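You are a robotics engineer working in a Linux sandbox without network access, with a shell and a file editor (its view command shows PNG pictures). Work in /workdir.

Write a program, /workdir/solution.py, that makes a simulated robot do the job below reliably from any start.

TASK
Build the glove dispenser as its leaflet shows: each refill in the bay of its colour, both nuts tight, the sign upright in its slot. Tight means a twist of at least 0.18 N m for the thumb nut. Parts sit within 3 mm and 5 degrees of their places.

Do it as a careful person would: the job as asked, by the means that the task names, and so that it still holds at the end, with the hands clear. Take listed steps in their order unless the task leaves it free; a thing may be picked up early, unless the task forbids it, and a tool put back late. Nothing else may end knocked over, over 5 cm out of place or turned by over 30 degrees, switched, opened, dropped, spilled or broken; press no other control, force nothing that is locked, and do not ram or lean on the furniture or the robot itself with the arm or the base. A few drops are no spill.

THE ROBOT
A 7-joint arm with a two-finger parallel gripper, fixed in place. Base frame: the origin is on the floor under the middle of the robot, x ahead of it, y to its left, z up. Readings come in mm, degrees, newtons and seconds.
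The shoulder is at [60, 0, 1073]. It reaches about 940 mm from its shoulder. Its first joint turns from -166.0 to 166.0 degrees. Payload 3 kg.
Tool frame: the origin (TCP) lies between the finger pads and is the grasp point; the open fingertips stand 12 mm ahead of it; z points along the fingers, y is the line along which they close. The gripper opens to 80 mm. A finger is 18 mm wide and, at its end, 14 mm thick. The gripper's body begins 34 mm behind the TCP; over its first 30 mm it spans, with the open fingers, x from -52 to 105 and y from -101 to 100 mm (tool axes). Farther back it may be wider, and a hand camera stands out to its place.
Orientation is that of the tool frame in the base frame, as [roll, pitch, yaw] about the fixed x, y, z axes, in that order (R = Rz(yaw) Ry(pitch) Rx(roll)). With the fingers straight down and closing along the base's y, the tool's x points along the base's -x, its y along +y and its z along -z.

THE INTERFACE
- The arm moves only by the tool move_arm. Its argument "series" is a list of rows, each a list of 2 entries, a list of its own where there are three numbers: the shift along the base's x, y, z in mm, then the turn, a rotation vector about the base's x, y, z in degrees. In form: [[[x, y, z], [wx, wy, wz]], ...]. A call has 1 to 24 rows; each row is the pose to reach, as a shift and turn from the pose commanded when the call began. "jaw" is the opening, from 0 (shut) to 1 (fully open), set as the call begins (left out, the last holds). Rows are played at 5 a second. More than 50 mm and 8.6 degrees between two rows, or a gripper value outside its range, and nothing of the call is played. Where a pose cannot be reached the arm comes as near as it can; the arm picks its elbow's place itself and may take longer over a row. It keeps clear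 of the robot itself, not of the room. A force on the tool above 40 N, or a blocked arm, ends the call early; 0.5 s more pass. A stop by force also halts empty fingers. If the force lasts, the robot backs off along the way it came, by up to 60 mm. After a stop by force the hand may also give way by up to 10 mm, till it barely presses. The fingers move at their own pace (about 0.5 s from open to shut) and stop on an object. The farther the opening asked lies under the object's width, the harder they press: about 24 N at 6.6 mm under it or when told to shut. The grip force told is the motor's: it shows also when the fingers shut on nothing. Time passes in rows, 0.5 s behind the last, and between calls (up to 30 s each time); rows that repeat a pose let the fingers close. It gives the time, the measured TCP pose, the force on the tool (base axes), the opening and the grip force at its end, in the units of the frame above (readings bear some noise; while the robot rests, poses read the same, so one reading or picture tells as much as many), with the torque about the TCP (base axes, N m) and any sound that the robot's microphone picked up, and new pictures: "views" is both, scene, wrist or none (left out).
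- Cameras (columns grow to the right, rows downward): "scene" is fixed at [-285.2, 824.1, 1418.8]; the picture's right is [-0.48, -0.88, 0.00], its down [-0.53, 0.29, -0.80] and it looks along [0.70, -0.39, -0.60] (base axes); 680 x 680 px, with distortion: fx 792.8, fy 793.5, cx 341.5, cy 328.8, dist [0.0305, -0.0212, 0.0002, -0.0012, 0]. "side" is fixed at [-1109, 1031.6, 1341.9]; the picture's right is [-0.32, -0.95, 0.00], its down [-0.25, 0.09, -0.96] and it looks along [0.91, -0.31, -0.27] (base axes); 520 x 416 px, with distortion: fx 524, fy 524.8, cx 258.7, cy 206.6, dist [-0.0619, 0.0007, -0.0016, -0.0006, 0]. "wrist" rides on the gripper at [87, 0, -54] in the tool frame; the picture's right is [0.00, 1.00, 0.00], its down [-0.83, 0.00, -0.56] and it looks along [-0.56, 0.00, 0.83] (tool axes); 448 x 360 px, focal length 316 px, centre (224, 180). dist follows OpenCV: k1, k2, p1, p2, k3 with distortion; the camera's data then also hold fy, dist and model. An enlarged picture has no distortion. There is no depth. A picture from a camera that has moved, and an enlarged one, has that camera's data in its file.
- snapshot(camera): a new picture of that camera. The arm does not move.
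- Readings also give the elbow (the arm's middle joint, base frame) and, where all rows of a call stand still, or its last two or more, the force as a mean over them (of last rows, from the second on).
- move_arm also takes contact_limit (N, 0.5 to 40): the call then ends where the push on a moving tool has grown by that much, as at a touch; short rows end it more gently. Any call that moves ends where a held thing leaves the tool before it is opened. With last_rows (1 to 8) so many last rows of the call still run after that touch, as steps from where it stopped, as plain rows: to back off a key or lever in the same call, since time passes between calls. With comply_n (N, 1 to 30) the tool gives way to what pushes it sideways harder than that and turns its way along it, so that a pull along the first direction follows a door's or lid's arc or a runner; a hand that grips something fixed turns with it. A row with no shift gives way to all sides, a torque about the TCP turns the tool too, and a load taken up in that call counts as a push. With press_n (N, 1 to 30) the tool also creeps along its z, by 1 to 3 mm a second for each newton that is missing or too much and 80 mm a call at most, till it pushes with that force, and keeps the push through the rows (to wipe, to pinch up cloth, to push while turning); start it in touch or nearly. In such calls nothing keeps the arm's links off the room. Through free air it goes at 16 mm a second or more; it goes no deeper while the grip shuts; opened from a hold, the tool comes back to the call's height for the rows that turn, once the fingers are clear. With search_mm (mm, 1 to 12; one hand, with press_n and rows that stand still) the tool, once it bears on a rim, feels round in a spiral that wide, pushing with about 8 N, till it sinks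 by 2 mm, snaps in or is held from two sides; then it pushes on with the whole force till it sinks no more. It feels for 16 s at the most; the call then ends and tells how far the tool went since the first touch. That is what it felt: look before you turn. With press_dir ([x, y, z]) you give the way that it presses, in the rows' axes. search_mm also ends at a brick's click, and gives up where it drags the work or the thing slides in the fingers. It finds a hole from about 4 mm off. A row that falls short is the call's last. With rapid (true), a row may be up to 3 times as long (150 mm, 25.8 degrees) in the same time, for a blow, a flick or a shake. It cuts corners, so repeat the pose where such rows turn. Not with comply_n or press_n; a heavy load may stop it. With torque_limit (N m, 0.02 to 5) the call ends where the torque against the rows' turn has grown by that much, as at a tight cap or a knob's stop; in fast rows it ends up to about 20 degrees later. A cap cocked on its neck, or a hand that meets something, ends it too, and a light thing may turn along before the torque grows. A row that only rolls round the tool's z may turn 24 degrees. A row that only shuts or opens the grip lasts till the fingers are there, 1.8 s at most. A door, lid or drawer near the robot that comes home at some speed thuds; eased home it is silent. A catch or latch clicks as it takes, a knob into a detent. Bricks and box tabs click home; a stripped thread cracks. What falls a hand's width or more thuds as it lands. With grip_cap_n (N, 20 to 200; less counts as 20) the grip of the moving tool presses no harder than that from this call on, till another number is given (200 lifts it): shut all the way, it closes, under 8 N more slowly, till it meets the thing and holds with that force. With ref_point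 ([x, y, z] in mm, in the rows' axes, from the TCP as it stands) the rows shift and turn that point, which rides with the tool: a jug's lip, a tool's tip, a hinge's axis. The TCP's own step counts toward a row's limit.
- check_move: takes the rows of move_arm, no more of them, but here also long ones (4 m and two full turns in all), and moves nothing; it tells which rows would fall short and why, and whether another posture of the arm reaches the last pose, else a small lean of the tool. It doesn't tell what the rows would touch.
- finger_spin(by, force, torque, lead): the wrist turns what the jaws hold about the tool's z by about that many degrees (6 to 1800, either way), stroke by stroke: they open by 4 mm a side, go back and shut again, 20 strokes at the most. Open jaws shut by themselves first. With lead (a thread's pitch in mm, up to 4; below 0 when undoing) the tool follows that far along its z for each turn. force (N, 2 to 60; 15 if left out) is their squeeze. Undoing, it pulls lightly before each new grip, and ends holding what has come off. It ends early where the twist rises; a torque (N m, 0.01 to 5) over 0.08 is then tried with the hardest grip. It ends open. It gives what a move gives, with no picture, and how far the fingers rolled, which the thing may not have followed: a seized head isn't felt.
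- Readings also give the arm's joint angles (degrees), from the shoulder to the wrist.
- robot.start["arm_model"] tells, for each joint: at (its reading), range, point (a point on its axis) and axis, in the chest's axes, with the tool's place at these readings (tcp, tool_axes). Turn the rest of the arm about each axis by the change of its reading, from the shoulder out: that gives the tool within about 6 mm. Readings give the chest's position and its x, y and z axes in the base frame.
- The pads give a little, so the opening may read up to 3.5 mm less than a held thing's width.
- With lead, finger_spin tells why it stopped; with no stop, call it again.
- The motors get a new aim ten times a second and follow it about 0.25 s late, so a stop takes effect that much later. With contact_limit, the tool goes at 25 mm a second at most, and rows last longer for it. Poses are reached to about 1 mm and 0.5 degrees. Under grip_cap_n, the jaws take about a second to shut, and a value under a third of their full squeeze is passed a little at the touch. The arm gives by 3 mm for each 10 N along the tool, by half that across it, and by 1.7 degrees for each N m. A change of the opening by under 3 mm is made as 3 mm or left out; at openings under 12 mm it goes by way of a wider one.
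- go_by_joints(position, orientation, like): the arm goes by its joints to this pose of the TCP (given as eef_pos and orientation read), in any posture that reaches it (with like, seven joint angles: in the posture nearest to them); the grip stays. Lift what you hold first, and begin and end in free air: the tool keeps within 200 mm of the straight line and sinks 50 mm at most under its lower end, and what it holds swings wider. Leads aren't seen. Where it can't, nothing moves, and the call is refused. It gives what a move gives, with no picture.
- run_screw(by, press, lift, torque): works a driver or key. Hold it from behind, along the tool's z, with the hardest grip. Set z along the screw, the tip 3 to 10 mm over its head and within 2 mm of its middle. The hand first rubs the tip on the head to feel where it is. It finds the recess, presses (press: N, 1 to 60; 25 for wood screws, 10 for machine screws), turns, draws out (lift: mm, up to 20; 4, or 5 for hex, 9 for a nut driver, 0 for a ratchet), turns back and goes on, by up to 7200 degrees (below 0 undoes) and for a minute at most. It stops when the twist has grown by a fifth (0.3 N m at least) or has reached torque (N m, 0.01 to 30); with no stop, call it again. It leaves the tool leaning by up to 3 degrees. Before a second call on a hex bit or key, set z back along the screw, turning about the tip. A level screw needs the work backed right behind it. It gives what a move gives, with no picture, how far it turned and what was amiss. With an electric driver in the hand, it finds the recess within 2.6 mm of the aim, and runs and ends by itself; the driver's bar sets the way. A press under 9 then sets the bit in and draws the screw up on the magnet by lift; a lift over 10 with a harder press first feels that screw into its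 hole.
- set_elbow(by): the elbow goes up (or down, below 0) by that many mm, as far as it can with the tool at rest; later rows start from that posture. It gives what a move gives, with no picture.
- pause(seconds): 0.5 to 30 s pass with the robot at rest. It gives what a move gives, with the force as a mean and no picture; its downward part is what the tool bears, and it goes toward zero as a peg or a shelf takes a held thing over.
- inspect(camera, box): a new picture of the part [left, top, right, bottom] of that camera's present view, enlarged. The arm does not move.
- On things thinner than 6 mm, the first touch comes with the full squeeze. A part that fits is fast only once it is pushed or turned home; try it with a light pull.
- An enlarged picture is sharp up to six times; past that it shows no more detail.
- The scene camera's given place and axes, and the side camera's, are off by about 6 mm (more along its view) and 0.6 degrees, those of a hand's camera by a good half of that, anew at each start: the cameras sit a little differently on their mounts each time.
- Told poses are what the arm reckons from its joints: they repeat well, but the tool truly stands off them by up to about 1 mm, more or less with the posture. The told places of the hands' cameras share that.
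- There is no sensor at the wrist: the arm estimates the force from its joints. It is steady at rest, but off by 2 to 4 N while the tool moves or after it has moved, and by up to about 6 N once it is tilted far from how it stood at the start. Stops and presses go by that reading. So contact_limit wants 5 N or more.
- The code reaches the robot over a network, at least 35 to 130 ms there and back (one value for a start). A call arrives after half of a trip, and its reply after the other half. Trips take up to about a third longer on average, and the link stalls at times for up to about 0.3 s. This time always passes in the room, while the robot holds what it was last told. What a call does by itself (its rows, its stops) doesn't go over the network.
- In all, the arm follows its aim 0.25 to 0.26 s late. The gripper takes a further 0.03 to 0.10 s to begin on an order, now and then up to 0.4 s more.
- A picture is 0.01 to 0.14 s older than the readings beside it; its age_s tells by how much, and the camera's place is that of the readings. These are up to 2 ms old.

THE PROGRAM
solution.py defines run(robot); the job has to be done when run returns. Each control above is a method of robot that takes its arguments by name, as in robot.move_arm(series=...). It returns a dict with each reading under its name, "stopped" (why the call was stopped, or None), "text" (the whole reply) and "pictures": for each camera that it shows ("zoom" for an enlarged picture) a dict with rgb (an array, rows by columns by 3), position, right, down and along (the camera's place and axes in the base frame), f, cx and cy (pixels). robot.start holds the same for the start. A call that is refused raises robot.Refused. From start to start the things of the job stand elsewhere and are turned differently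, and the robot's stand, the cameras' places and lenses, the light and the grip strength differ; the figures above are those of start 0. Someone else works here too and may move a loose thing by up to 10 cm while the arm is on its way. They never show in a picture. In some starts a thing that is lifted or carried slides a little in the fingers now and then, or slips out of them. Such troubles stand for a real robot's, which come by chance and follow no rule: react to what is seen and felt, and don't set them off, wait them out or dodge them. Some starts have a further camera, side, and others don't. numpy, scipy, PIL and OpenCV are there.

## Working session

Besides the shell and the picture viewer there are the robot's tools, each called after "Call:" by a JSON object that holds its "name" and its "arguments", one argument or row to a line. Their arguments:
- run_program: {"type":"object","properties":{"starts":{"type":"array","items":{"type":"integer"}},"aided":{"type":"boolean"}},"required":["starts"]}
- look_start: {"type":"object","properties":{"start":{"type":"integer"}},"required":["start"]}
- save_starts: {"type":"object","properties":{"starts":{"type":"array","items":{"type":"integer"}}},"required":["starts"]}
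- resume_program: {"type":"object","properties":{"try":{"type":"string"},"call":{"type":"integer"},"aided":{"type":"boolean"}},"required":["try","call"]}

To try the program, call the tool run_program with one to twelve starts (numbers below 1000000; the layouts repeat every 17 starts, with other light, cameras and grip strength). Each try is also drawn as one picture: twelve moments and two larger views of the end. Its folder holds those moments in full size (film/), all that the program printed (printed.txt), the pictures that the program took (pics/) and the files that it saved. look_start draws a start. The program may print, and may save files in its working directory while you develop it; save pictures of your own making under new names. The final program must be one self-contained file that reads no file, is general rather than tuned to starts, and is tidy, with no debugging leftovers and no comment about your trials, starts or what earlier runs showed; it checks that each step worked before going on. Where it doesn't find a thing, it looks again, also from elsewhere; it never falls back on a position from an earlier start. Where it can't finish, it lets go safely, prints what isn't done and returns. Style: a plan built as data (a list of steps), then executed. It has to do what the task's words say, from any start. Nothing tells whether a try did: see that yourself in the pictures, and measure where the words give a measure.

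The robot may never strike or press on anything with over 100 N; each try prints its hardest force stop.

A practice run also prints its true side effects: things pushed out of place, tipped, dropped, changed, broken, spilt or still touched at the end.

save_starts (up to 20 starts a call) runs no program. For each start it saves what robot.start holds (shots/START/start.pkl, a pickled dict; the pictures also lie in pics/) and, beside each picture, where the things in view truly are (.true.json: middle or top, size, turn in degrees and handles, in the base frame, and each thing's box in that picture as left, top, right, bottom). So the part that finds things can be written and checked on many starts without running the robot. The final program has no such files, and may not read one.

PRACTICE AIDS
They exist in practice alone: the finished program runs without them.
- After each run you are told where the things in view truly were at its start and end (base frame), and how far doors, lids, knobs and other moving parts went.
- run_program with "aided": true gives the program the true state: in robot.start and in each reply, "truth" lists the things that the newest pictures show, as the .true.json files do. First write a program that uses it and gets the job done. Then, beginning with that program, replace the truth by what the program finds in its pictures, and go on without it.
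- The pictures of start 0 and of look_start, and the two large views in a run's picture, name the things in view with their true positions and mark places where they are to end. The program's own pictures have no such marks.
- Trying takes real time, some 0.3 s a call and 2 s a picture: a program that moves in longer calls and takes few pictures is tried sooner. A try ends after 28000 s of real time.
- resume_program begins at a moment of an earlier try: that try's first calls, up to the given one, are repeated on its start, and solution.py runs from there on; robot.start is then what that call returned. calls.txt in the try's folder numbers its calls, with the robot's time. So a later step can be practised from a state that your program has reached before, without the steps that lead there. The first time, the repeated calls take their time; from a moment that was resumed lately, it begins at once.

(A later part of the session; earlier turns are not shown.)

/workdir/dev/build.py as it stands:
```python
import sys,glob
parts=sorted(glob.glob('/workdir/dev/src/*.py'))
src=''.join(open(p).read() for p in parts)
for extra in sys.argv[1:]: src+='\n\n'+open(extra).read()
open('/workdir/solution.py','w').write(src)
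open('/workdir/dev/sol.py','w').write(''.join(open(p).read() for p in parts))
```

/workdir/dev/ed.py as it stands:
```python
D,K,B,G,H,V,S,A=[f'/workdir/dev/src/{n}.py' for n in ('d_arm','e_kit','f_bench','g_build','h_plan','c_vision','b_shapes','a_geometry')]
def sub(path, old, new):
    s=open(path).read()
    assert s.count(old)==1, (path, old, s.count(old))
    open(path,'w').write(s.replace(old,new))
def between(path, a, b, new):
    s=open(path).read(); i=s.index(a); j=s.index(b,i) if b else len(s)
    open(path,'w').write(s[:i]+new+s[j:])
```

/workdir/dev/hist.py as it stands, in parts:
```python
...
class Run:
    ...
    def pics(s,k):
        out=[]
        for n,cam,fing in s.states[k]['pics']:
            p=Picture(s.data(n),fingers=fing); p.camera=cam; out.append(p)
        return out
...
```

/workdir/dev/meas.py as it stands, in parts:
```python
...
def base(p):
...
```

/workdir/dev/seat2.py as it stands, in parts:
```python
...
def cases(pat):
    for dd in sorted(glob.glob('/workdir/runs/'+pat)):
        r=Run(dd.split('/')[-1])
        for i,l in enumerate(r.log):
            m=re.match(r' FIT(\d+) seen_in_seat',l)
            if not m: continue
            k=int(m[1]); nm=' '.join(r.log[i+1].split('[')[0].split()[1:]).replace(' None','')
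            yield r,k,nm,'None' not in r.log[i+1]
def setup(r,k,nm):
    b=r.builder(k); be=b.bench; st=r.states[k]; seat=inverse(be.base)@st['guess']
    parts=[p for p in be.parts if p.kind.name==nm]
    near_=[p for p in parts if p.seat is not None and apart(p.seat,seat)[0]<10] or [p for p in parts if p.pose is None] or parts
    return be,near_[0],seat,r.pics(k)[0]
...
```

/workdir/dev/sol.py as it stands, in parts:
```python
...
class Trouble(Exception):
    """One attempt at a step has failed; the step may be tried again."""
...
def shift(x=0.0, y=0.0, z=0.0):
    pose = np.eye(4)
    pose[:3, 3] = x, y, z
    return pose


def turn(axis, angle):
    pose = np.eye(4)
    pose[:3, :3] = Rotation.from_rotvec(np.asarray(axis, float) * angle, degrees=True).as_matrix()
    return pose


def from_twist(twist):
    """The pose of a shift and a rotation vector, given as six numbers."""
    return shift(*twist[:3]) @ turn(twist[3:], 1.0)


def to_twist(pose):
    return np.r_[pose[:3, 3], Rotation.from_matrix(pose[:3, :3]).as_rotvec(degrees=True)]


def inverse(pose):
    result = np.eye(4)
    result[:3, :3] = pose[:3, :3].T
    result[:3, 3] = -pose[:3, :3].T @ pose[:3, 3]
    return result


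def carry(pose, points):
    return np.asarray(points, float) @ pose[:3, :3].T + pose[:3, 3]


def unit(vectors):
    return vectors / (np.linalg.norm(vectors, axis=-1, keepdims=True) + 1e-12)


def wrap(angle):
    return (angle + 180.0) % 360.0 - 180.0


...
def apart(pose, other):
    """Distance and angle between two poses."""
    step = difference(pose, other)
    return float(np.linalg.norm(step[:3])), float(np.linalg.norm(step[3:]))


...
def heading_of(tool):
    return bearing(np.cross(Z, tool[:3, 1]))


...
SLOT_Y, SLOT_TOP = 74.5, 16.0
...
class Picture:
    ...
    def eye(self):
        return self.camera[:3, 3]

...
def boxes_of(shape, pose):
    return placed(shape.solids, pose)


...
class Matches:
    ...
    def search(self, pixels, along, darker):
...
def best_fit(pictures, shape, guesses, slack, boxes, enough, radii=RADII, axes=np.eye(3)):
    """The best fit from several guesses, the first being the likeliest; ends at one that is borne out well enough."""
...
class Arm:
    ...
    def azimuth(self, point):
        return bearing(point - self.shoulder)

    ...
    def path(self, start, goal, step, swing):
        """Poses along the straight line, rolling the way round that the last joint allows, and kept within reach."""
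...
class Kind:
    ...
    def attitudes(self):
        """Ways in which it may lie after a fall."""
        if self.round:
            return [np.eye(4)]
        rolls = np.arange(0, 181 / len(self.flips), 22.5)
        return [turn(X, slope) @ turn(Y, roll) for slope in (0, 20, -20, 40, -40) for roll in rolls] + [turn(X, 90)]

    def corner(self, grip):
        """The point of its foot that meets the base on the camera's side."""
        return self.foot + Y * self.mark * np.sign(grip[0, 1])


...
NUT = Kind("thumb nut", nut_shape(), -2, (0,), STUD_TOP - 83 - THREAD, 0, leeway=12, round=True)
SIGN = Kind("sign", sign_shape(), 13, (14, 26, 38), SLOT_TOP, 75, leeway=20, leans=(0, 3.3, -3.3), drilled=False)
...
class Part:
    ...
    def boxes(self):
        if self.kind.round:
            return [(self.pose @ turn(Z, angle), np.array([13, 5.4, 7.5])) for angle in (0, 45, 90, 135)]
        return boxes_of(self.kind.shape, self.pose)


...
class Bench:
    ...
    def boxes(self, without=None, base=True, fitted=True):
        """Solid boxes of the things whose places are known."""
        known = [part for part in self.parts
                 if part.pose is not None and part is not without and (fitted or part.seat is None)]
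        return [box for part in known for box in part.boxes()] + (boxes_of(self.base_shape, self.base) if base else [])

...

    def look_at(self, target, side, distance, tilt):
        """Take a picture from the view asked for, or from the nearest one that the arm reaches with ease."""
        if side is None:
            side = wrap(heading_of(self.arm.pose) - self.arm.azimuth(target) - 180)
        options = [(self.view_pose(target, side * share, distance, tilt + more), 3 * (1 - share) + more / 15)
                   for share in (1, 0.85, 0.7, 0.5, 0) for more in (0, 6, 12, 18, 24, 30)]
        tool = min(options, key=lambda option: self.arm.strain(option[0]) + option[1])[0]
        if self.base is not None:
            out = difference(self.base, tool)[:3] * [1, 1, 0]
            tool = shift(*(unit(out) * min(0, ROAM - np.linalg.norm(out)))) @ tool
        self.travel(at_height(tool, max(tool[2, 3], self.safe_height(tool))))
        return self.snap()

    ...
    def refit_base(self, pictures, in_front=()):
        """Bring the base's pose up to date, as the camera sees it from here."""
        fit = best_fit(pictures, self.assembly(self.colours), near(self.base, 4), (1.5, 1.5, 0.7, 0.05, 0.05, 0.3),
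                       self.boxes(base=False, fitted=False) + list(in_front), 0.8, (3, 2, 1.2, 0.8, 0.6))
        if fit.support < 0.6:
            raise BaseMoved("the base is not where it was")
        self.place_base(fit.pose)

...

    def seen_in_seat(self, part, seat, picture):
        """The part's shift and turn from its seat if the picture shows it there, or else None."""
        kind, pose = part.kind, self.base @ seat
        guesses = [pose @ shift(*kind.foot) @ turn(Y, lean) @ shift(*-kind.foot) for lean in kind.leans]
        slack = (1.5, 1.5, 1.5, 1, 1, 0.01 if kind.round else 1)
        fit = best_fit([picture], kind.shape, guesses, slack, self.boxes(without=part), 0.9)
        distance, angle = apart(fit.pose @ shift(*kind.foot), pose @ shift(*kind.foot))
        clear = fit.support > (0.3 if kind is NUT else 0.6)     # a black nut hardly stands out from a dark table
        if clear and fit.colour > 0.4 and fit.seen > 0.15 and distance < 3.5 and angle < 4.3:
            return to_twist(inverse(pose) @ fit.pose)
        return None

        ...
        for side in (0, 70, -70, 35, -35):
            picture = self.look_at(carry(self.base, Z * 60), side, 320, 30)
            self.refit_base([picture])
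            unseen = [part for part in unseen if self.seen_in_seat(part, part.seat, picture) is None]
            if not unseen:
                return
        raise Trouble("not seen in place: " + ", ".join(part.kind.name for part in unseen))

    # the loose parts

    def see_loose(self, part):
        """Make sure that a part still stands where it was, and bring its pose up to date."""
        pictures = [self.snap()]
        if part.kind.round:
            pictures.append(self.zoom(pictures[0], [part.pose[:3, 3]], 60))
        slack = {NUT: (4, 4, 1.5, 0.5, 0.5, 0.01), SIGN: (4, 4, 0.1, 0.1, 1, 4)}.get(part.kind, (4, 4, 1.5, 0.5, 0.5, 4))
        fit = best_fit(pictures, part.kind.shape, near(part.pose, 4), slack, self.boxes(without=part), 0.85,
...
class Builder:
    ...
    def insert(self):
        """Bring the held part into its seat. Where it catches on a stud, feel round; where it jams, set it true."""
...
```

```bash
cd /workdir && python - <<'E'
import sys; sys.path.insert(0,'dev')
from ed import *
sub(K,'''            return [np.eye(4)]
        rolls =''','''            return [np.eye(4)]
        if self is SIGN:
            return [turn(X, slope) for slope in (0, 7, -7)]
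        rolls =''')
sub(K,'''    def corner(self, grip):''','''    def snags(self):
        """Ways in which it may hang over its seat, by one end or by both, as poses of its foot."""
        if self.round:
            return []
        height = min(self.entry, SLOT_TOP)
        slope = np.degrees(height / (2 * self.shape.half[1]))
        return [shift(0, end * along, height / 2) @ turn(X, end * slope)
                for along in ((0,) if self.drilled else (3, 10, 18)) for end in (1, -1)] + [shift(z=6), shift(z=12)]

    def corner(self, grip):''')
between(B,'''    def seen_in_seat(''','''    # the loose parts''','''    def look_twice(self, target, side, distance, in_front=()):
        """Two pictures from sides well apart, their cameras set true to each other by the edges of the base."""
        one = self.look_at(target, side, distance, 26)
        self.refit_base([one], in_front)
        over_base, side = inverse(self.base) @ one.camera, self.side_of(target)
        other = self.look_at(target, side - np.copysign(70, side), distance, 26)
        self.refit_base([other], in_front)
        one.camera = self.base @ over_base
        return [one, other]

    def pose_at_seat(self, part, seat, pictures):
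        """The part's pose if the pictures show it in its seat or snagged over it, or else None."""
        kind, foot = part.kind, self.base @ seat @ shift(*part.kind.foot)
        guesses = [foot @ way @ shift(*-kind.foot) for way in [turn(Y, lean) for lean in kind.leans] + kind.snags()]
        slack = (1.5, 1.5, 1.5, 1, 1, 0.01) if kind.round else (3, 3, 2, 1.5, 1.5, 1.5)
        fit = best_fit(pictures, kind.shape, guesses, slack, self.boxes(without=part), 0.9)
        clear = fit.support > (0.3 if kind is NUT else 0.6)     # a black nut hardly stands out from a dark table
        return fit.pose if clear and fit.colour > 0.4 and fit.seen > 0.15 else None

    def sits(self, kind, pose, seat):
        if pose is None:
            return False
        distance, angle = apart(pose @ shift(*kind.foot), self.base @ seat @ shift(*kind.foot))
        return distance < 3 and angle < 4.3

    def book(self, part, seat):
        part.seat, part.pose = seat, self.base @ seat

    def check_seat(self, part, seat):
        """Look at a seat. Book the part as fitted if it sits there, or note its pose if it has snagged."""
        kind = part.kind
        for side in (None, -np.copysign(35, self.side_of(self.base[:3, 3]))):
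            place = self.base @ seat
            pictures = self.look_twice(carry(place, -kind.foot), side, 240, boxes_of(kind.shape, place))
            pose = self.pose_at_seat(part, seat, pictures)
            if self.sits(kind, pose, seat):
                off = to_twist(inverse(self.base @ seat) @ pose)
                self.book(part, seat @ from_twist(off * [1, 1, 0, 0, kind is SIGN, 1]))
                return True
            if pose is not None and not kind.round:
                part.seat, part.pose = None, pose
        return False

    def check_all(self):
        """Make sure that every part is still in its seat."""
        unseen = list(self.parts)
        for side in (35, -80, 80):
            pictures = self.look_twice(carry(self.base, Z * 60), side, 320)
            unseen = [part for part in unseen
                      if not self.sits(part.kind, self.pose_at_seat(part, part.seat, pictures), part.seat)]
            if not unseen:
                return
        raise Trouble("not seen in place: " + ", ".join(part.kind.name for part in unseen))

''')
sub(B,'''        if side is None:
            side = wrap(heading_of(self.arm.pose) - self.arm.azimuth(target) - 180)
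''','''        side = self.side_of(target) if side is None else side
''')
sub(B,'''    def look_at(self, target, side, distance, tilt):''','''    def side_of(self, target):
        """The side from which the hand, turned as it is, would look at a target."""
        return wrap(heading_of(self.arm.pose) - self.arm.azimuth(target) - 180)

    def look_at(self, target, side, distance, tilt):''')
E
cat > dev/seat3.py <<'E'
from seat2 import *
import collections
rng=np.random.default_rng(1)
LASTFIT=[None]
_bf=sol.best_fit
def bf(*a,**k): LASTFIT[0]=_bf(*a,**k); return LASTFIT[0]
sol.best_fit=bf
by=collections.defaultdict(list)
for r,k,nm,ok in cases(sys.argv[1]): by[r.dir].append((r,k,nm,ok))
for d,L in by.items():
    r=L[0][0]; alls=[c for c in L if r.info[c[1]]['phase']=='check_all']
    for _,k,nm,ok in L:
        if r.info[k]['phase']!='check_seat' or not ok: continue
        seat=inverse(r.states[k]['base'])@r.states[k]['guess']
        c=[c for c in alls if c[2]==nm and apart(inverse(r.states[c[1]]['base'])@r.states[c[1]]['guess'],seat)[0]<10]
        if not c: continue
        be,part,_,p2=setup(r,c[0][1],nm); p1=r.pics(k)[0]; kind=part.kind
        p1.camera=be.base@inverse(r.states[k]['base'])@p1.camera
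        ang=np.degrees(np.arccos(unit(p1.eye-part.pose[:3,3])@unit(p2.eye-part.pose[:3,3])))
        pose=be.pose_at_seat(part,seat,[p1,p2]); f=LASTFIT[0]
        dd,a=apart(f.pose@shift(*kind.foot),be.base@seat@shift(*kind.foot))
        line=f"{d[-11:]} {k} {nm} ang {ang:.0f} | {f.support:.2f} d{dd:.1f} a{a:.1f}"+('' if be.sits(kind,pose,seat) else ' FN')
        for _ in range(0 if kind.round else 2):
            end=rng.choice([1,-1]); h=rng.uniform(.9,1)*min(kind.entry,16)
            w=shift(0,end*(0 if kind.drilled else rng.uniform(2,22)),h/2)@turn(X,end*np.degrees(h/2/kind.shape.half[1]))
            if rng.random()<.3: w=shift(rng.uniform(-2,2),rng.uniform(-2,2),rng.uniform(5,12))
            s2=seat@shift(*kind.foot)@inverse(w)@shift(*-kind.foot)
            pose=be.pose_at_seat(part,s2,[p1,p2]); f=LASTFIT[0]
            line+=f" | NEG {f.support:.2f} e{apart(f.pose,be.base@seat)[0]:.1f}"+(' FP' if be.sits(kind,pose,s2) else '')
        print(line,flush=True)
E
cd dev; python build.py; (python seat3.py '031_start*' > /tmp/s1.txt &  python seat3.py '028_start*' > /tmp/s2.txt; wait); cat /tmp/s1.txt /tmp/s2.txt > /tmp/s.txt; wc -l /tmp/s.txt; grep 'F[PN]' /tmp/s.txt; python - <<'E'
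import re,numpy as np,collections
S=collections.defaultdict(list); E=[]
for l in open('/tmp/s.txt'):
    m=re.search(r'(\w+) ang (\d+) \| (\S+) d(\S+) a(\S+)',l); S[m[1]].append([float(x) for x in m.groups()[1:]])
    E+=[float(x) for x in re.findall(r' e(\d\S*)',l)]
for k,v in S.items(): v=np.array(v); print(k,len(v),'sup',np.percentile(v[:,1],[0,5,25,50]).round(2),'d',np.percentile(v[:,2],[50,90,100]),'a',np.percentile(v[:,3],[50,90,100]))
print(np.percentile(E,[50,75,90,95,100]))
E
```

```text
200 /tmp/s.txt
031_start52 100 sign ang 27 | 0.69 d8.1 a6.9 FN | NEG 0.67 e10.0 | NEG 0.42 e9.4
031_start52 104 sign ang 33 | 0.69 d7.8 a7.3 FN | NEG 0.45 e12.5 | NEG 0.67 e8.4
031_start55 69 keeper bar ang 9 | 0.82 d0.6 a0.6 | NEG 0.88 e1.3 | NEG 0.90 e6.7 FP
028_start37 64 keeper bar ang 8 | 0.99 d0.8 a0.5 | NEG 0.97 e1.0 | NEG 0.93 e6.2 FP
cheek 40 sup [0.77 0.81 0.9  0.96] d [1.   1.31 1.8 ] a [0.4 0.7 1. ]
refill 60 sup [0.86 0.89 0.93 0.95] d [0.9 1.5 2.3] a [0.4 0.7 1.3]
bar 20 sup [0.7  0.8  0.83 0.95] d [0.65 1.01 1.2 ] a [0.6 0.9 1. ]
nut 40 sup [0.51 0.55 0.62 0.66] d [0.5 0.7 0.9] a [0.3  0.51 0.9 ]
sign 40 sup [0.69 0.78 0.89 0.94] d [0.75 1.61 8.1 ] a [0.3 0.6 7.3]
[ 0.8  1.1  1.4  2.  12.5]
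```

```bash
cd /workdir && wc -l dev/src/* && cat dev/src/a_geometry.py dev/src/b_shapes.py
```

```text
  133 dev/src/a_geometry.py
  210 dev/src/b_shapes.py
  316 dev/src/c_vision.py
  184 dev/src/d_arm.py
  109 dev/src/e_kit.py
  351 dev/src/f_bench.py
  534 dev/src/g_build.py
   58 dev/src/h_plan.py
 1895 total
"""Build the glove dispenser: cheeks, refills, keeper bar, thumb nuts, sign.

Lengths are in mm and angles in degrees. A pose is a 4 x 4 matrix in the robot's base frame.
Things are found by fitting their edge models to pictures, chiefly those of the hand camera.
"""
import contextlib
import itertools
from dataclasses import dataclass, field

import cv2
import numpy as np
from scipy.optimize import least_squares
from scipy.spatial.transform import Rotation

X, Y, Z = np.eye(3)


class Trouble(Exception):
    """One attempt at a step has failed; the step may be tried again."""


class BadGrip(Trouble):
    """The part in the fingers has to be put down and taken anew."""


class BaseMoved(Trouble):
    """The base has to be looked for anew."""


# ---------------------------------------------------------------- geometry

def first(entry):
    return entry[0]


def shift(x=0.0, y=0.0, z=0.0):
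    pose = np.eye(4)
    pose[:3, 3] = x, y, z
    return pose


def turn(axis, angle):
    pose = np.eye(4)
    pose[:3, :3] = Rotation.from_rotvec(np.asarray(axis, float) * angle, degrees=True).as_matrix()
    return pose


def from_twist(twist):
    """The pose of a shift and a rotation vector, given as six numbers."""
    return shift(*twist[:3]) @ turn(twist[3:], 1.0)


def to_twist(pose):
    return np.r_[pose[:3, 3], Rotation.from_matrix(pose[:3, :3]).as_rotvec(degrees=True)]


def inverse(pose):
    result = np.eye(4)
    result[:3, :3] = pose[:3, :3].T
    result[:3, 3] = -pose[:3, :3].T @ pose[:3, 3]
    return result


def carry(pose, points):
    return np.asarray(points, float) @ pose[:3, :3].T + pose[:3, 3]


def unit(vectors):
    return vectors / (np.linalg.norm(vectors, axis=-1, keepdims=True) + 1e-12)


def wrap(angle):
    return (angle + 180.0) % 360.0 - 180.0


def bearing(vector):
    return float(np.degrees(np.arctan2(vector[1], vector[0])))


def difference(pose, goal):
    """Shift and turn, in base axes, that take a pose to a goal."""
    return np.r_[goal[:3, 3] - pose[:3, 3], to_twist(goal @ inverse(pose))[3:]]


def apart(pose, other):
    """Distance and angle between two poses."""
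    step = difference(pose, other)
    return float(np.linalg.norm(step[:3])), float(np.linalg.norm(step[3:]))


def raised(pose, height):
    return shift(z=height) @ pose


def spun(pose, angle):
    """A pose turned on the spot, clockwise as seen from above."""
    return shift(*pose[:3, 3]) @ turn(Z, -angle) @ shift(*-pose[:3, 3]) @ pose


def at_height(pose, height):
    return raised(pose, height - pose[2, 3])


def placed(boxes, pose):
    """Boxes, each a pose and half sizes, carried from a thing's own frame to where the thing is."""
    return [(pose @ place, half) for place, half in boxes]


def lowest(boxes):
    return min(pose[2, 3] - abs(pose[2, :3]) @ half for pose, half in boxes)


def level(pose):
    return shift(*pose[:3, 3]) @ turn(Z, bearing(pose[:3, 0]))


DOWN = turn(X, 180)


def hand_pose(position, heading, pitch=0.0):
    """Fingers down, the camera's side towards the heading; a positive pitch lowers the camera."""
    return shift(*position) @ turn(Z, heading) @ DOWN @ turn(Y, -pitch)


def backed_off(tool, distance):
    """The tool's pose moved as steeply up as it can go without a shift along its fingers' closing line."""
    return shift(*unit(Z - tool[:3, 1] * tool[2, 1]) * distance) @ tool


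def heading_of(tool):
    return bearing(np.cross(Z, tool[:3, 1]))


# ---------------------------------------------------------------- models of the kit and of the hand

OPENING = 80.0
FINGER_TIP = 12.0                       # how far the fingertips stand ahead of the TCP
PLATE = np.array([120.0, 87.0, 5.0])    # half sizes; the base's origin is the middle of the plate's top
PLATE_HEIGHT = 12.0
BAY_PITCH = 60.0
LABEL_Y = -75.0
STUD_X, STUD_Y, STUD_TOP = 109.0, 44.0, 97.0
SLOT_Y, SLOT_TOP = 74.5, 16.0
TRAY_FLOOR = 4.0
REFILL_COLOURS = ("blue", "green", "orange")
NONE = np.zeros(3)


class Shape:
    """Edges, colour spots and solid boxes of a thing, in its own frame."""

    def __init__(self, half=NONE, step=2.5):
        self.half = np.array(half, float)
        self.step = step
        self.curves = []
        self.posts = []     # upright cylinders (x, y, radius, bottom, top), seen by their outline
        self.spots = []     # (point, face normal, colour)
        self.solids = []    # (pose, half sizes)
        self._samples = None

    def curve(self, points, tangents, face, other, dark=NONE, rim=False):
        """An edge between two faces. dark points to its darker side; a rim shows only as an outline."""
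        columns = [np.broadcast_to(c, points.shape) for c in (points, unit(tangents), face, other, dark)]
        self.curves.append(np.column_stack(columns + [np.full((len(points), 2), (rim, len(self.curves)))]))

    def line(self, start, end, face, other, dark=NONE, rim=False):
        start, end = np.array(start, float), np.array(end, float)
        count = max(4, int(np.linalg.norm(end - start) / self.step))
        self.curve(np.linspace(start, end, count + 2)[1:-1], end - start, face, other, dark, rim)

    def ring(self, middle, radii, up, slopes=(0, 0), dark=0):
        """A level ellipse between two sloping faces; dark is 1 for a darker inside and -1 for a lighter one."""
        for quarter in range(4):
            angles = (quarter - 0.5 + (np.arange(7) + 0.5) / 7) * np.pi / 2
            out = np.column_stack([np.cos(angles), np.sin(angles), np.zeros(7)])
            scale = np.r_[np.broadcast_to(radii, 2), 0]
            faces = [up * np.cos(slope) + out * np.sin(slope) for slope in np.radians(slopes)]
            self.curve(middle + out * scale, np.cross(Z, out) * scale, *faces, -dark * out)

    def sides(self, middle, half_x, half_y):
        """The sides of a level rectangle, as start, end and outward direction."""
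        for out, along in ((X * half_x, Y * half_y), (Y * half_y, X * half_x)):
            for sign in (1, -1):
                yield middle + sign * out - along, middle + sign * out + along, unit(sign * out)

    def block(self, middle, half, outline=True):
        self.solids.append((shift(*middle), np.array(half, float)))
        if not outline:
            return
        for up in (Z, -Z):
            for start, end, out in self.sides(middle + up * half[2], half[0], half[1]):
                self.line(start, end, up, out)
        for a, b in itertools.product((1, -1), repeat=2):
            self.line(middle + half * [a, b, -1], middle + half * [a, b, 1], a * X, b * Y)

    def fence(self, middle, inner, outer, height):
        """A black wall round a rectangle on the plate."""
        for start, end, out in self.sides(middle, *outer):
            self.line(start, end, out, out, dark=Z)
            self.line(start + Z * height, end + Z * height, Z, out, dark=-Z - out, rim=True)
        for start, end, out in self.sides(middle, *inner):
            self.line(start, end, -out, -out, dark=Z)
            self.line(start + Z * height, end + Z * height, Z, -out, dark=out - Z, rim=True)
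            thick = (np.r_[outer, 0] - np.r_[inner, 0]) * abs(out) / 2
            self.block((start + end + Z * height) / 2 + thick * out,
                       np.r_[outer, 0] * (1 - abs(out)) + thick + Z * height / 2, outline=False)

    def paint(self, colour, face, xs, ys, zs):
        self.spots += [(np.array(point, float), face, colour) for point in itertools.product(xs, ys, zs)]

    def add(self, other, pose):
        """Take in the edges and solids of another shape that stands upright at a pose."""
        for rows in other.curves:
            directions = (rows[:, 3:15].reshape(-1, 4, 3) @ pose[:3, :3].T).transpose(1, 0, 2)
            self.curve(carry(pose, rows[:, :3]), *directions, rim=rows[0, 15])
        self.solids += placed(other.solids, pose)

    def samples(self):
        if self._samples is None:
            self._samples = np.vstack(self.curves)
        return self._samples

    def edges_from(self, eye):
        """Points, tangents, dark sides and curve numbers of the edges that face an eye, and what must be in view
        for each to show: the point itself or, for a rim, the bit of the plate behind it."""
        rows = self.samples()
        sight = unit(eye - rows[:, :3])
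        face, other, rim = (rows[:, 6:9] * sight).sum(1), (rows[:, 9:12] * sight).sum(1), rows[:, 15] > 0
        behind = rows[:, :3] - sight * (rim * rows[:, 2] / np.maximum(sight[:, 2], 0.05))[:, None]
        outlined = (face > 0) & (other <= 0.02) & np.all(abs(behind[:, :2]) < self.half[:2], axis=1)
        found = [np.column_stack([rows[:, :6], rows[:, 12:15], behind, rows[:, 16]])[
            np.where(rim, outlined, np.maximum(face, other) > 0.02)]]
        for number, (x, y, radius, bottom, top) in enumerate(self.posts):
            towards = (eye - [x, y, 0]) * [1, 1, 0]
            sine = radius / max(np.linalg.norm(towards), 1e-6)
            for side in (0, 1) if sine < 0.5 else ():
                out = unit(towards) * sine + np.cross(Z, unit(towards)) * np.sqrt(1 - sine ** 2) * (2 * side - 1)
                line = np.linspace([x, y, bottom], [x, y, top], max(5, int((top - bottom) / self.step))) + out * radius
                found.append([np.r_[point, Z, NONE, point, len(self.curves) + 2 * number + side] for point in line])
        found = np.vstack(found)
        return found[:, :3], found[:, 3:6], found[:, 6:9], found[:, 12].astype(int), found[:, 9:12]


def base_shape(colours):
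    shape = Shape(PLATE, step=4.0)
    shape.block(-Z * PLATE[2], PLATE, outline=False)
    for start, end, out in shape.sides(NONE, PLATE[0] - 0.2, PLATE[1] - 0.2):
        shape.line(start, end, Z, out)
    for x, colour in zip((-BAY_PITCH, 0, BAY_PITCH), colours):
        shape.fence(X * x, (21, 59), (24.5, 62.5), 9.6)
        for start, end, _ in shape.sides(np.array([x, LABEL_Y, 0.8]), 20.1, 9.55):
            shape.line(start, end, Z, Z)
        shape.paint(colour, Z, (x - 15, x + 15), (LABEL_Y - 5, LABEL_Y, LABEL_Y + 5), (0.8,))
    shape.fence(Y * SLOT_Y, (75.5, 2.25), (79.6, 6.25), SLOT_TOP - 1.6)
    for x in (-STUD_X, STUD_X):
        shape.posts += [(x, STUD_Y, 3.0, 4, 78), (x, STUD_Y, 3.0, 85, 94), (x, -STUD_Y, 3.0, 2, 10)]
        shape.ring(np.array([x, STUD_Y, STUD_TOP]), 2.0, Z)
        shape.block([x, STUD_Y, STUD_TOP / 2], [2.1, 2.1, STUD_TOP / 2], outline=False)
    return shape


def drilled_shape(half, hole_y, colour):
    shape = Shape(half)
    shape.block(NONE, shape.half)
    for sign in (1, -1):
        for y in (hole_y, -hole_y):
            shape.ring(np.array([0, y, sign * half[2]]), 3.8, sign * Z, dark=1)
        shape.paint(colour, sign * Z, (-half[0] / 2, half[0] / 2), np.linspace(-0.8, 0.8, 7) * hole_y, (sign * half[2],))
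        shape.paint(colour, sign * X, (sign * half[0],), np.linspace(-0.8, 0.8, 4) * half[1], (-half[2] / 2, half[2] / 2))
        shape.paint(colour, sign * Y, (0,), (sign * half[1],), (-half[2] / 2, 0, half[2] / 2))
    return shape


def refill_shape(colour):
    shape = Shape((20, 58, 36))
    shape.block(NONE, shape.half)
    shape.ring(Z * 36.0, (13.8, 28.1), Z, dark=-1)
    shape.paint(colour, Z, (-14, 0, 14), (-52, -38, 38, 52), (36,))
    shape.paint("white", Z, (-8, 8), (-10, 0, 10), (36,))
    shape.paint(colour, -Z, (-14, 0, 14), (-52, -20, 20, 52), (-36,))
    for sign in (1, -1):
        shape.paint(colour, sign * X, (sign * 20,), (-54, 54), (-5, 10, 25))
        shape.paint(colour, sign * X, (sign * 20,), (-30, 0, 30), (32,))
        shape.paint(colour, sign * Y, (-17, 17), (sign * 58,), (-30, 0, 30))
    return shape


def nut_shape():
    shape = Shape((13, 13, 7.5))
    shape.block(Z * 1.9, np.array([9, 9, 5.6]), outline=False)
    shape.posts.append((0, 0, 13.2, -2, 6))
    for up, height in ((Z, 7.5), (-Z, -3.75)):
        shape.ring(Z * height - up * 0.6, 13.0, up, (45, 90))
        shape.ring(Z * height, 12.4, up, (0, 45))
        shape.ring(up * 7.5, 3.37, up, dark=1)
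        shape.paint("black", up, (-6, 6), (-6, 0, 6), (height,))
    return shape


def sign_shape():
    shape = Shape((2, 75, 67.5))
    shape.block(NONE, shape.half, outline=False)
    shape.paint("white", Z, (0,), np.linspace(-70, 70, 8), (67.5,))
    for start, end, out in shape.sides(Z * 67.5, 2, 75):
        shape.line(start, end, Z, out, dark=out)
    for face in (X, -X):
        shape.line(face * 2 + [0, -75, 27], face * 2 + [0, 75, 27], face, face, dark=Z)
        shape.paint("teal", face, (2 * face[0],), (-70, -64, -58, 58, 64, 70), (38, 47, 56))
        for end in (Y, -Y):
            corner = face * 2 + end * 75 - Z * 67.5
            shape.line(corner, corner + Z * 135, face, end)
            shape.line(corner, corner - end * 12, face, -Z)
    for end in (Y, -Y):
        shape.line(end * 75 - Z * 67.5 - X * 2, end * 75 - Z * 67.5 + X * 2, end, -Z)
    return shape


def finger_shape(gap):
    """The borders between the black pads and the white fingers, in the tool's frame."""
    shape = Shape(step=1.0)
    for side in (1, -1):
        corner = np.array([8.75, side * (gap / 2 + 9.0), -5.5])
        shape.line(corner + Z, corner + Z * 14, X, X, dark=-side * Y)
        shape.line(corner - side * Y * 1.5, corner - side * Y * 7.5, X, X)
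    return shape


def finger_boxes(gap):
    sections = ((-9, FINGER_TIP, 9, 14.5), (-16, -9, 10, 19), (-23, -16, 10.5, 23.5), (-37, -23, 10.5, 26.5))
    return [(shift(0, side * (gap + thick) / 2, (back + front) / 2), np.array([wide, thick / 2, (front - back) / 2]))
            for back, front, wide, thick in sections for side in (1, -1)]


def body_boxes():
    """The gripper's body, the cameras and the wrist, as boxes in the tool's frame."""
    spans = (((-21, 21), (-102, 102), (-130, -35)), ((-53, -21), (-18, 18), (-85, -43)),
             ((72, 106), (-15, 15), (-80, -34)), ((21, 80), (-8, 8), (-105, -66)),
             ((-27, 27), (-92, 92), (-165, -106)), ((-38, 38), (-58, 0), (-165, -102)))
    boxes = [(shift(*np.mean(span, 1)), np.ptp(span, axis=1) / 2) for span in spans]
    wrist = [(turn(Z, angle) @ shift(z=-181), np.array([45.0, 18.6, 79.0])) for angle in (0, 45, 90, 135)]
    return boxes + wrist
```

```bash
cd /workdir && cat dev/src/c_vision.py
```

```text
# ---------------------------------------------------------------- pictures

HUES = {"orange": (25, 22), "green": (140, 28), "teal": (182, 24), "blue": (222, 24)}


class Picture:
    """An undistorted picture, with its camera's pose and the boxes of the fingers in it."""

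    def __init__(self, data, mount=np.eye(4), fingers=()):
        self.told = shift(*data["position"])
        self.told[:3, :3] = Rotation.from_matrix(np.array([data["right"], data["down"], data["along"]]).T).as_matrix()
        self.camera = self.told @ mount
        self.focus, self.middle = data["f"], np.array([data["cx"], data["cy"]]) - 0.5
        self.size = np.array(data["rgb"].shape[1::-1])
        self.fingers = list(fingers)
        self.image = cv2.GaussianBlur(data["rgb"].astype(np.float32), (0, 0), 0.7)
        self.grain = max(0.5, float(np.median(np.abs(self.image[1:] - self.image[:-1]))))
        self._colours = {}

    @property
    def eye(self):
        return self.camera[:3, 3]

    def project(self, points):
        """Pixels and depths of points."""
        local = carry(inverse(self.camera), points)
        depth = np.maximum(local[..., 2], 1e-3)
        return self.middle + self.focus * local[..., :2] / depth[..., None], depth

    def ray(self, pixel):
        return self.camera[:3, :3] @ np.r_[(pixel - self.middle) / self.focus, 1]

    def shows(self, points, boxes=()):
        """Which points lie within the picture and behind none of the boxes or fingers."""
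        pixels, depth = self.project(points)
        free = (depth > 10) & np.all((pixels > 3) & (pixels < self.size - 4), axis=1)
        for pose, half in list(boxes) + self.fingers:
            back = inverse(pose)
            start = carry(back, points)
            way = unit(carry(back, self.eye) - start) + 1e-9
            low, high = (0.1 - half - start) / way, (half - 0.1 - start) / way
            leave = np.maximum(low, high).min(1)
            free &= (leave < np.minimum(low, high).max(1)) | (leave < 0.5)
        return free

    def read(self, layer, pixels):
        pixels = np.atleast_2d(pixels).astype(np.float32)
        pixels = pixels[None] if pixels.ndim == 2 else pixels
        return cv2.remap(layer, pixels, None, cv2.INTER_LINEAR, borderMode=cv2.BORDER_REPLICATE)

    def colour(self, name):
        """How well each pixel has the named colour, from 0 to 1."""
        if not self._colours:
            soft = cv2.GaussianBlur(self.image, (0, 0), 0.8) + 3
            tint = (soft / soft.mean(2, keepdims=True))[::4, ::4].reshape(-1, 3)
            greyish = tint[np.ptp(tint, axis=1) < 0.3]
            cast = np.median(greyish, 0) if len(greyish) > 0.08 * len(tint) else np.ones(3)
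            hue, purity, value = cv2.split(cv2.cvtColor((soft / cast).astype(np.float32), cv2.COLOR_RGB2HSV))
            usual = np.median(value)
            for colour, (middle, spread) in HUES.items():
                least = 0.62 if colour == "orange" else 0.3
                akin = ramp(abs(wrap(hue - middle)), spread + 6, spread - 6)
                self._colours[colour] = akin * ramp(purity, least, least + 0.12)
            self._colours["grey"] = ramp(purity, 0.36, 0.22)
            self._colours["white"] = self._colours["grey"] * ramp(value, min(0.7 * usual, 35), min(1.5 * usual, 70))
            self._colours["black"] = ramp(purity, 0.42, 0.27) * ramp(value, 2.2 * usual, 1.5 * usual)
        return self._colours[name]


def ramp(values, low, high):
    return np.clip((values - low) / (high - low), 0, 1).astype(np.float32)


def boxes_of(shape, pose):
    return placed(shape.solids, pose)


# ---------------------------------------------------------------- fitting a shape to pictures

RADII = (4, 2.5, 1.5, 0.9, 0.6)     # how far round its edges a shape's image is sought, pass by pass


@dataclass
class Fit:
    pose: np.ndarray
    support: float = 0.0        # share of the visible edges that the pictures bear out
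    colour: float = 0.0         # share of the visible spots that have the right colour
    seen: float = 0.0           # share of the edges facing the camera that are in view
    information: np.ndarray = field(default_factory=lambda: np.eye(6) * 1e-6)

    @property
    def score(self):
        return self.support + 0.5 * self.colour


class Matches:
    """For the visible edge points of a posed shape, the nearest strong edge in a picture."""

    def __init__(self, picture, shape, pose, boxes, radius, doubt=np.eye(6) * 9):
        local, tangents, dark, curves, probes = shape.edges_from(carry(inverse(pose), picture.eye))
        points = carry(pose, local)
        pixels, depth = picture.project(points)
        along = picture.project(carry(pose, local + tangents * 0.1))[0] - pixels
        stretch = np.linalg.norm(along, axis=1) * 10
        keep = picture.shows(carry(pose, probes), list(boxes) + boxes_of(shape, pose))
        keep &= stretch * depth > 0.15 * picture.focus
        self.picture, self.seen = picture, keep.mean() if len(keep) else 0.0
        self.local, self.count = local[keep], int(keep.sum())
        if not self.count:
            return
        pixels, along, curves = pixels[keep], unit(along[keep]), curves[keep]
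        self.normal = along[:, ::-1] * [-1, 1]
        self.scale = picture.focus / depth[keep]
        darker = np.sign(((picture.project(carry(pose, local + dark * 0.1))[0][keep] - pixels) * self.normal).sum(1))
        possible = 2.5 * np.linalg.norm(self.sensitivity(pose)[1] @ doubt, axis=1) + 0.3 * self.scale
        self.window = np.clip(np.minimum(radius * self.scale, possible), 1.6, 60)
        offset, strength = self.search(pixels, along, darker)
        self.target = pixels + offset[:, None] * self.normal
        self.firmness = ramp(strength, 1.5 * picture.grain, 5 * picture.grain)
        self.share = np.minimum(1, 4 / np.bincount(curves)[curves])
        self.length = np.sqrt(self.share) * np.minimum(1, stretch[keep] / self.scale)
        self.near = abs(offset) < np.maximum(0.9, 0.5 * self.scale)

    def search(self, pixels, along, darker):
        steps = np.arange(-np.ceil(self.window.max()) - 1, np.ceil(self.window.max()) + 1.1, 0.5)
        line = pixels[:, None] + steps[None, :, None] * self.normal[:, None]
        profile = sum(self.picture.read(self.picture.image, line + k * along[:, None]) for k in (-1.3, 0, 1.3)) / 3
        slope = profile[:, 2:] - profile[:, :-2]
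        strength = np.where(darker[:, None] * slope.sum(2) > 0, 0, np.sqrt((slope ** 2).mean(2)))
        before, here, after = strength[:, :-2], strength[:, 1:-1], strength[:, 2:]
        distance = steps[2:-2] / self.window[:, None]
        peaks = (here >= before) & (here > after) & (abs(distance) <= 1)
        best = np.arange(len(pixels)), np.argmax(peaks * np.sqrt(here) * np.exp(-0.5 * distance ** 2), axis=1)
        bend = np.minimum(before[best] - 2 * here[best] + after[best], -1e-6)
        offset = steps[2:-2][best[1]] + np.clip(0.25 * (before[best] - after[best]) / bend, -0.5, 0.5)
        return offset, here[best] * peaks[best]

    def sensitivity(self, pose):
        """The points' pixels, and how they move across their edges with a shift and a turn of the thing."""
        points = carry(pose, self.local)
        pixels, depth = self.picture.project(points)
        inward = -((pixels - self.picture.middle) * self.normal).sum(1)
        gradient = np.column_stack([self.normal * self.picture.focus, inward]) / depth[:, None]
        gradient = gradient @ self.picture.camera[:3, :3].T
        return pixels, np.hstack([gradient, np.cross(points - pose[:3, 3], gradient) * np.pi / 180])

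    def equations(self, pose):
        """Weighted Jacobian and residuals."""
        pixels, jacobian = self.sensitivity(pose)
        residual = ((pixels - self.target) * self.normal).sum(1)
        robust = 1 / (1 + (residual / (0.3 * self.window)) ** 2) ** 2
        weight = np.sqrt(robust * self.firmness * self.share) / np.hypot(0.45, 0.15 * self.scale)
        return jacobian * weight[:, None], residual * weight


def colour_agreement(picture, shape, pose, boxes):
    points = carry(pose, np.reshape([spot[0] for spot in shape.spots], (-1, 3)))
    faces = np.reshape([spot[1] for spot in shape.spots], (-1, 3)) @ pose[:3, :3].T
    names = np.array([spot[2] for spot in shape.spots])
    shown = picture.shows(points, list(boxes) + boxes_of(shape, pose))
    shown &= (unit(picture.eye - points) * faces).sum(1) > 0.2
    votes = [picture.read(picture.colour(name), picture.project(points[shown & (names == name)])[0]).mean()
             for name in set(names[shown])]
    return float(np.mean(votes)) if votes else 0.5


def fit_shape(pictures, shape, guess, slack, boxes=(), radii=RADII, axes=np.eye(3)):
    """Refine a pose. slack is how far it may leave the guess, in shifts and turns along the axes."""
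    pose = guess.copy()
    prior = np.kron(np.eye(2), axes.T) / np.array(slack, float)[:, None]
    for radius in radii:
        matches = [m for m in (Matches(p, shape, pose, boxes, radius, np.linalg.inv(prior)) for p in pictures) if m.count]
        if sum(m.count for m in matches) < 12:
            return Fit(guess)
        for _ in range(3):
            rows = [m.equations(pose) for m in matches] + [(prior, prior @ difference(guess, pose))]
            jacobian, residual = np.vstack([r[0] for r in rows]), np.concatenate([r[1] for r in rows])
            information = jacobian.T @ jacobian
            step = -np.linalg.solve(information, jacobian.T @ residual)
            position = pose[:3, 3] + step[:3]
            pose = turn(step[3:], 1.0) @ pose
            pose[:3, 3] = position
    support = sum((m.length * m.near * m.firmness).sum() for m in matches) / sum(m.length.sum() for m in matches)
    return Fit(pose, float(support), colour_agreement(pictures[0], shape, pose, boxes),
               max(m.seen for m in matches), information)


def best_fit(pictures, shape, guesses, slack, boxes, enough, radii=RADII, axes=np.eye(3)):
    """The best fit from several guesses, the first being the likeliest; ends at one that is borne out well enough."""
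    best = fit_shape(pictures, shape, guesses[0], slack, boxes, [radius for radius in radii if radius <= 1.5], axes)
    for guess in guesses:
        fit = fit_shape(pictures, shape, guess, slack, boxes, radii, axes)
        if fit.support > best.support + (0.02 if apart(fit.pose, best.pose)[0] > 1 else -0.02):
            best = fit
        if best.support > enough:
            break
    return best


def near(pose, step):
    """A pose and its neighbours on the table."""
    return [pose @ shift(x, y) for x, y in itertools.product((0, step, -step), repeat=2)]


# ---------------------------------------------------------------- searching a picture

def colour_patches(picture, colour, bridge):
    """Middles and areas of a colour's patches on a level plane 1 mm under the eye; small gaps are bridged."""
    mask = (picture.colour(colour) > 0.4).astype(np.uint8)
    count, groups = cv2.connectedComponents(cv2.dilate(mask, np.ones((bridge, bridge))))
    for number in range(1, count):
        hull = cv2.convexHull(cv2.findNonZero(mask * (groups == number)))[:, 0]
        rays = np.array([picture.ray(pixel) for pixel in hull])
        if cv2.contourArea(hull) > 15 and rays[:, 2].max() < -0.1:
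            moments = cv2.moments((rays[:, :2] / -rays[:, 2:] * 1000).astype(np.float32))
            yield colour, np.array([moments["m10"], moments["m01"]]) / moments["m00"] / 1000, moments["m00"] / 1e6


def label_rows(picture):
    """Guesses of the base's pose and of its bays' colours, from three coloured labels in a row."""
    guesses = []
    for bridge in (31, 21, 13, 7, 3):
        for trio in itertools.product(*(colour_patches(picture, colour, bridge) for colour in REFILL_COLOURS)):
            for left, middle, right in itertools.permutations(trio):
                drop = 2 * BAY_PITCH / max(np.linalg.norm(right[1] - left[1]), 1e-6)
                if (drop < 1500 and np.linalg.norm(left[1] + right[1] - 2 * middle[1]) * drop < 16
                        and all(150 < patch[2] * drop ** 2 < 1200 for patch in trio)):
                    row = picture.eye + np.r_[(left[1] + middle[1] + right[1]) / 3, -1] * drop
                    pose = shift(*row) @ turn(Z, bearing(right[1] - left[1])) @ shift(0, -LABEL_Y, -0.8)
                    if all(apart(pose, other)[0] > 5 for other, _ in guesses):
                        guesses.append((pose, (left[0], middle[0], right[0])))
    return guesses


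class TopView:
    """A picture laid flat on level planes over a square of the table, as layers of edges and colours."""

    def __init__(self, picture, middle, half, cell):
        self.picture, self.cell = picture, cell
        steps = np.arange(-half, half + cell, cell)
        self.grid = np.dstack(np.meshgrid(middle[0] + steps, middle[1] + steps))
        self.layers = {}

    def layer(self, height, name):
        if (height, name) not in self.layers:
            pixels, depth = self.picture.project(np.dstack([self.grid, np.full(self.grid.shape[:2], height)]))
            inside = ((depth > 10) & np.all((pixels > 1) & (pixels < self.picture.size - 2), axis=2)).astype(np.float32)
            pixels = np.clip(pixels, -1, 2000)
            if name == "edges":
                blur = max(0.3, 0.45 * self.cell * self.picture.focus / max(self.picture.eye[2] - height, 50))
                flat = np.sqrt(self.picture.read(cv2.GaussianBlur(self.picture.image, (0, 0), blur), pixels))
                gx, gy = cv2.Sobel(flat, -1, 1, 0), cv2.Sobel(flat, -1, 0, 1)
                power = (gx ** 2 + gy ** 2).mean(2) + 4.0
                layers = [(gx ** 2 - gy ** 2).mean(2) / power, 2 * (gx * gy).mean(2) / power,
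                          gx.mean(2) / np.sqrt(power), gy.mean(2) / np.sqrt(power)]
            else:
                layers = [self.picture.read(self.picture.colour(name), pixels)]
            self.layers[height, name] = [layer * inside for layer in layers]
        return self.layers[height, name]

    def scores(self, terms, angle, margin):
        """The sum of the terms with the thing turned by an angle, for each place of its origin."""
        spin = turn(Z, angle)
        size = len(self.grid) - 2 * margin
        total = np.zeros((size, size), np.float32)
        for point, name, normal, signed, weight in terms:
            column, row = np.rint(carry(spin, point)[:2] / self.cell).astype(int) + margin
            nx, ny = spin[:2, :2] @ normal[:2]
            gains = (1,) if name != "edges" else (0, 0, nx, ny) if signed else (nx * nx - ny * ny, 2 * nx * ny)
            for gain, layer in zip(gains, self.layer(2 * round(point[2] / 2), name)):
                if gain:
                    total += layer[row:row + size, column:column + size] * np.float32(gain * weight)
        return total


def search_terms(shape, rest, cell):
    """What shows from above of a thing at rest: (point, layer, edge normal, whether signed, weight)."""
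    rows, up = shape.samples(), rest[2, :3]
    upward = 0.75 * abs(up).max()
    rows = rows[np.maximum(rows[:, 6:9] @ up, rows[:, 9:12] @ up) > upward]
    curves = [rows[rows[:, 16] == number] for number in np.unique(rows[:, 16])]
    terms = []
    for curve in curves:
        count = int(np.clip(np.linalg.norm(curve[-1, :3] - curve[0, :3]) / (3 * cell) + 1, 2, 12))
        for row in curve[((np.arange(count) + 0.5) * len(curve) / count).astype(int)]:
            normal = unit(np.cross(Z, rest[:3, :3] @ row[3:6]))
            darker = np.sign(normal @ rest[:3, :3] @ row[12:15])
            terms.append([carry(rest, row[:3]), "edges", normal * (-darker or 1), bool(darker), count ** -0.5])
    total = sum(term[4] for term in terms)
    terms = [term[:4] + [term[4] / total] for term in terms]
    spots = [spot for spot in shape.spots if spot[1] @ up > upward or (spot[2] == "teal" and spot[1] @ up > -0.5)]
    return terms + [[carry(rest, point), colour, NONE, False, 0.8 / len(spots)] for point, _, colour in spots]


def search_picture(picture, shape, rests, middle, reach, period, count):
    """The likeliest poses within reach of the middle, for a thing that rests as in one of the given poses."""
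    extent = max(np.linalg.norm((abs(rest[:3, :3]) @ shape.half)[:2]) for rest in rests)
    cell = 1.5 if extent < 30 else 2.5
    margin = int(extent / cell) + 2
    view = TopView(picture, middle, reach + margin * cell, cell)
    angles = np.linspace(0, period, max(1, int(np.radians(period) * extent / (2.2 * cell))), endpoint=False)
    found = []
    for rest in rests:
        terms = search_terms(shape, rest, cell)
        best, best_angle = -np.inf, 0
        for angle in angles:
            scores = view.scores(terms, angle, margin)
            best, best_angle = np.maximum(best, scores), np.where(scores > best, angle, best_angle)
        for _ in range(count):
            row, column = np.unravel_index(np.argmax(best), best.shape)
            pose = shift(*view.grid[row + margin, column + margin]) @ turn(Z, best_angle[row, column]) @ rest
            found.append((best[row, column], pose))
            cv2.circle(best, (int(column), int(row)), int(14 / cell), 0, -1)
    return [pose for score, pose in sorted(found, key=first, reverse=True) if score >= 0.55]
```

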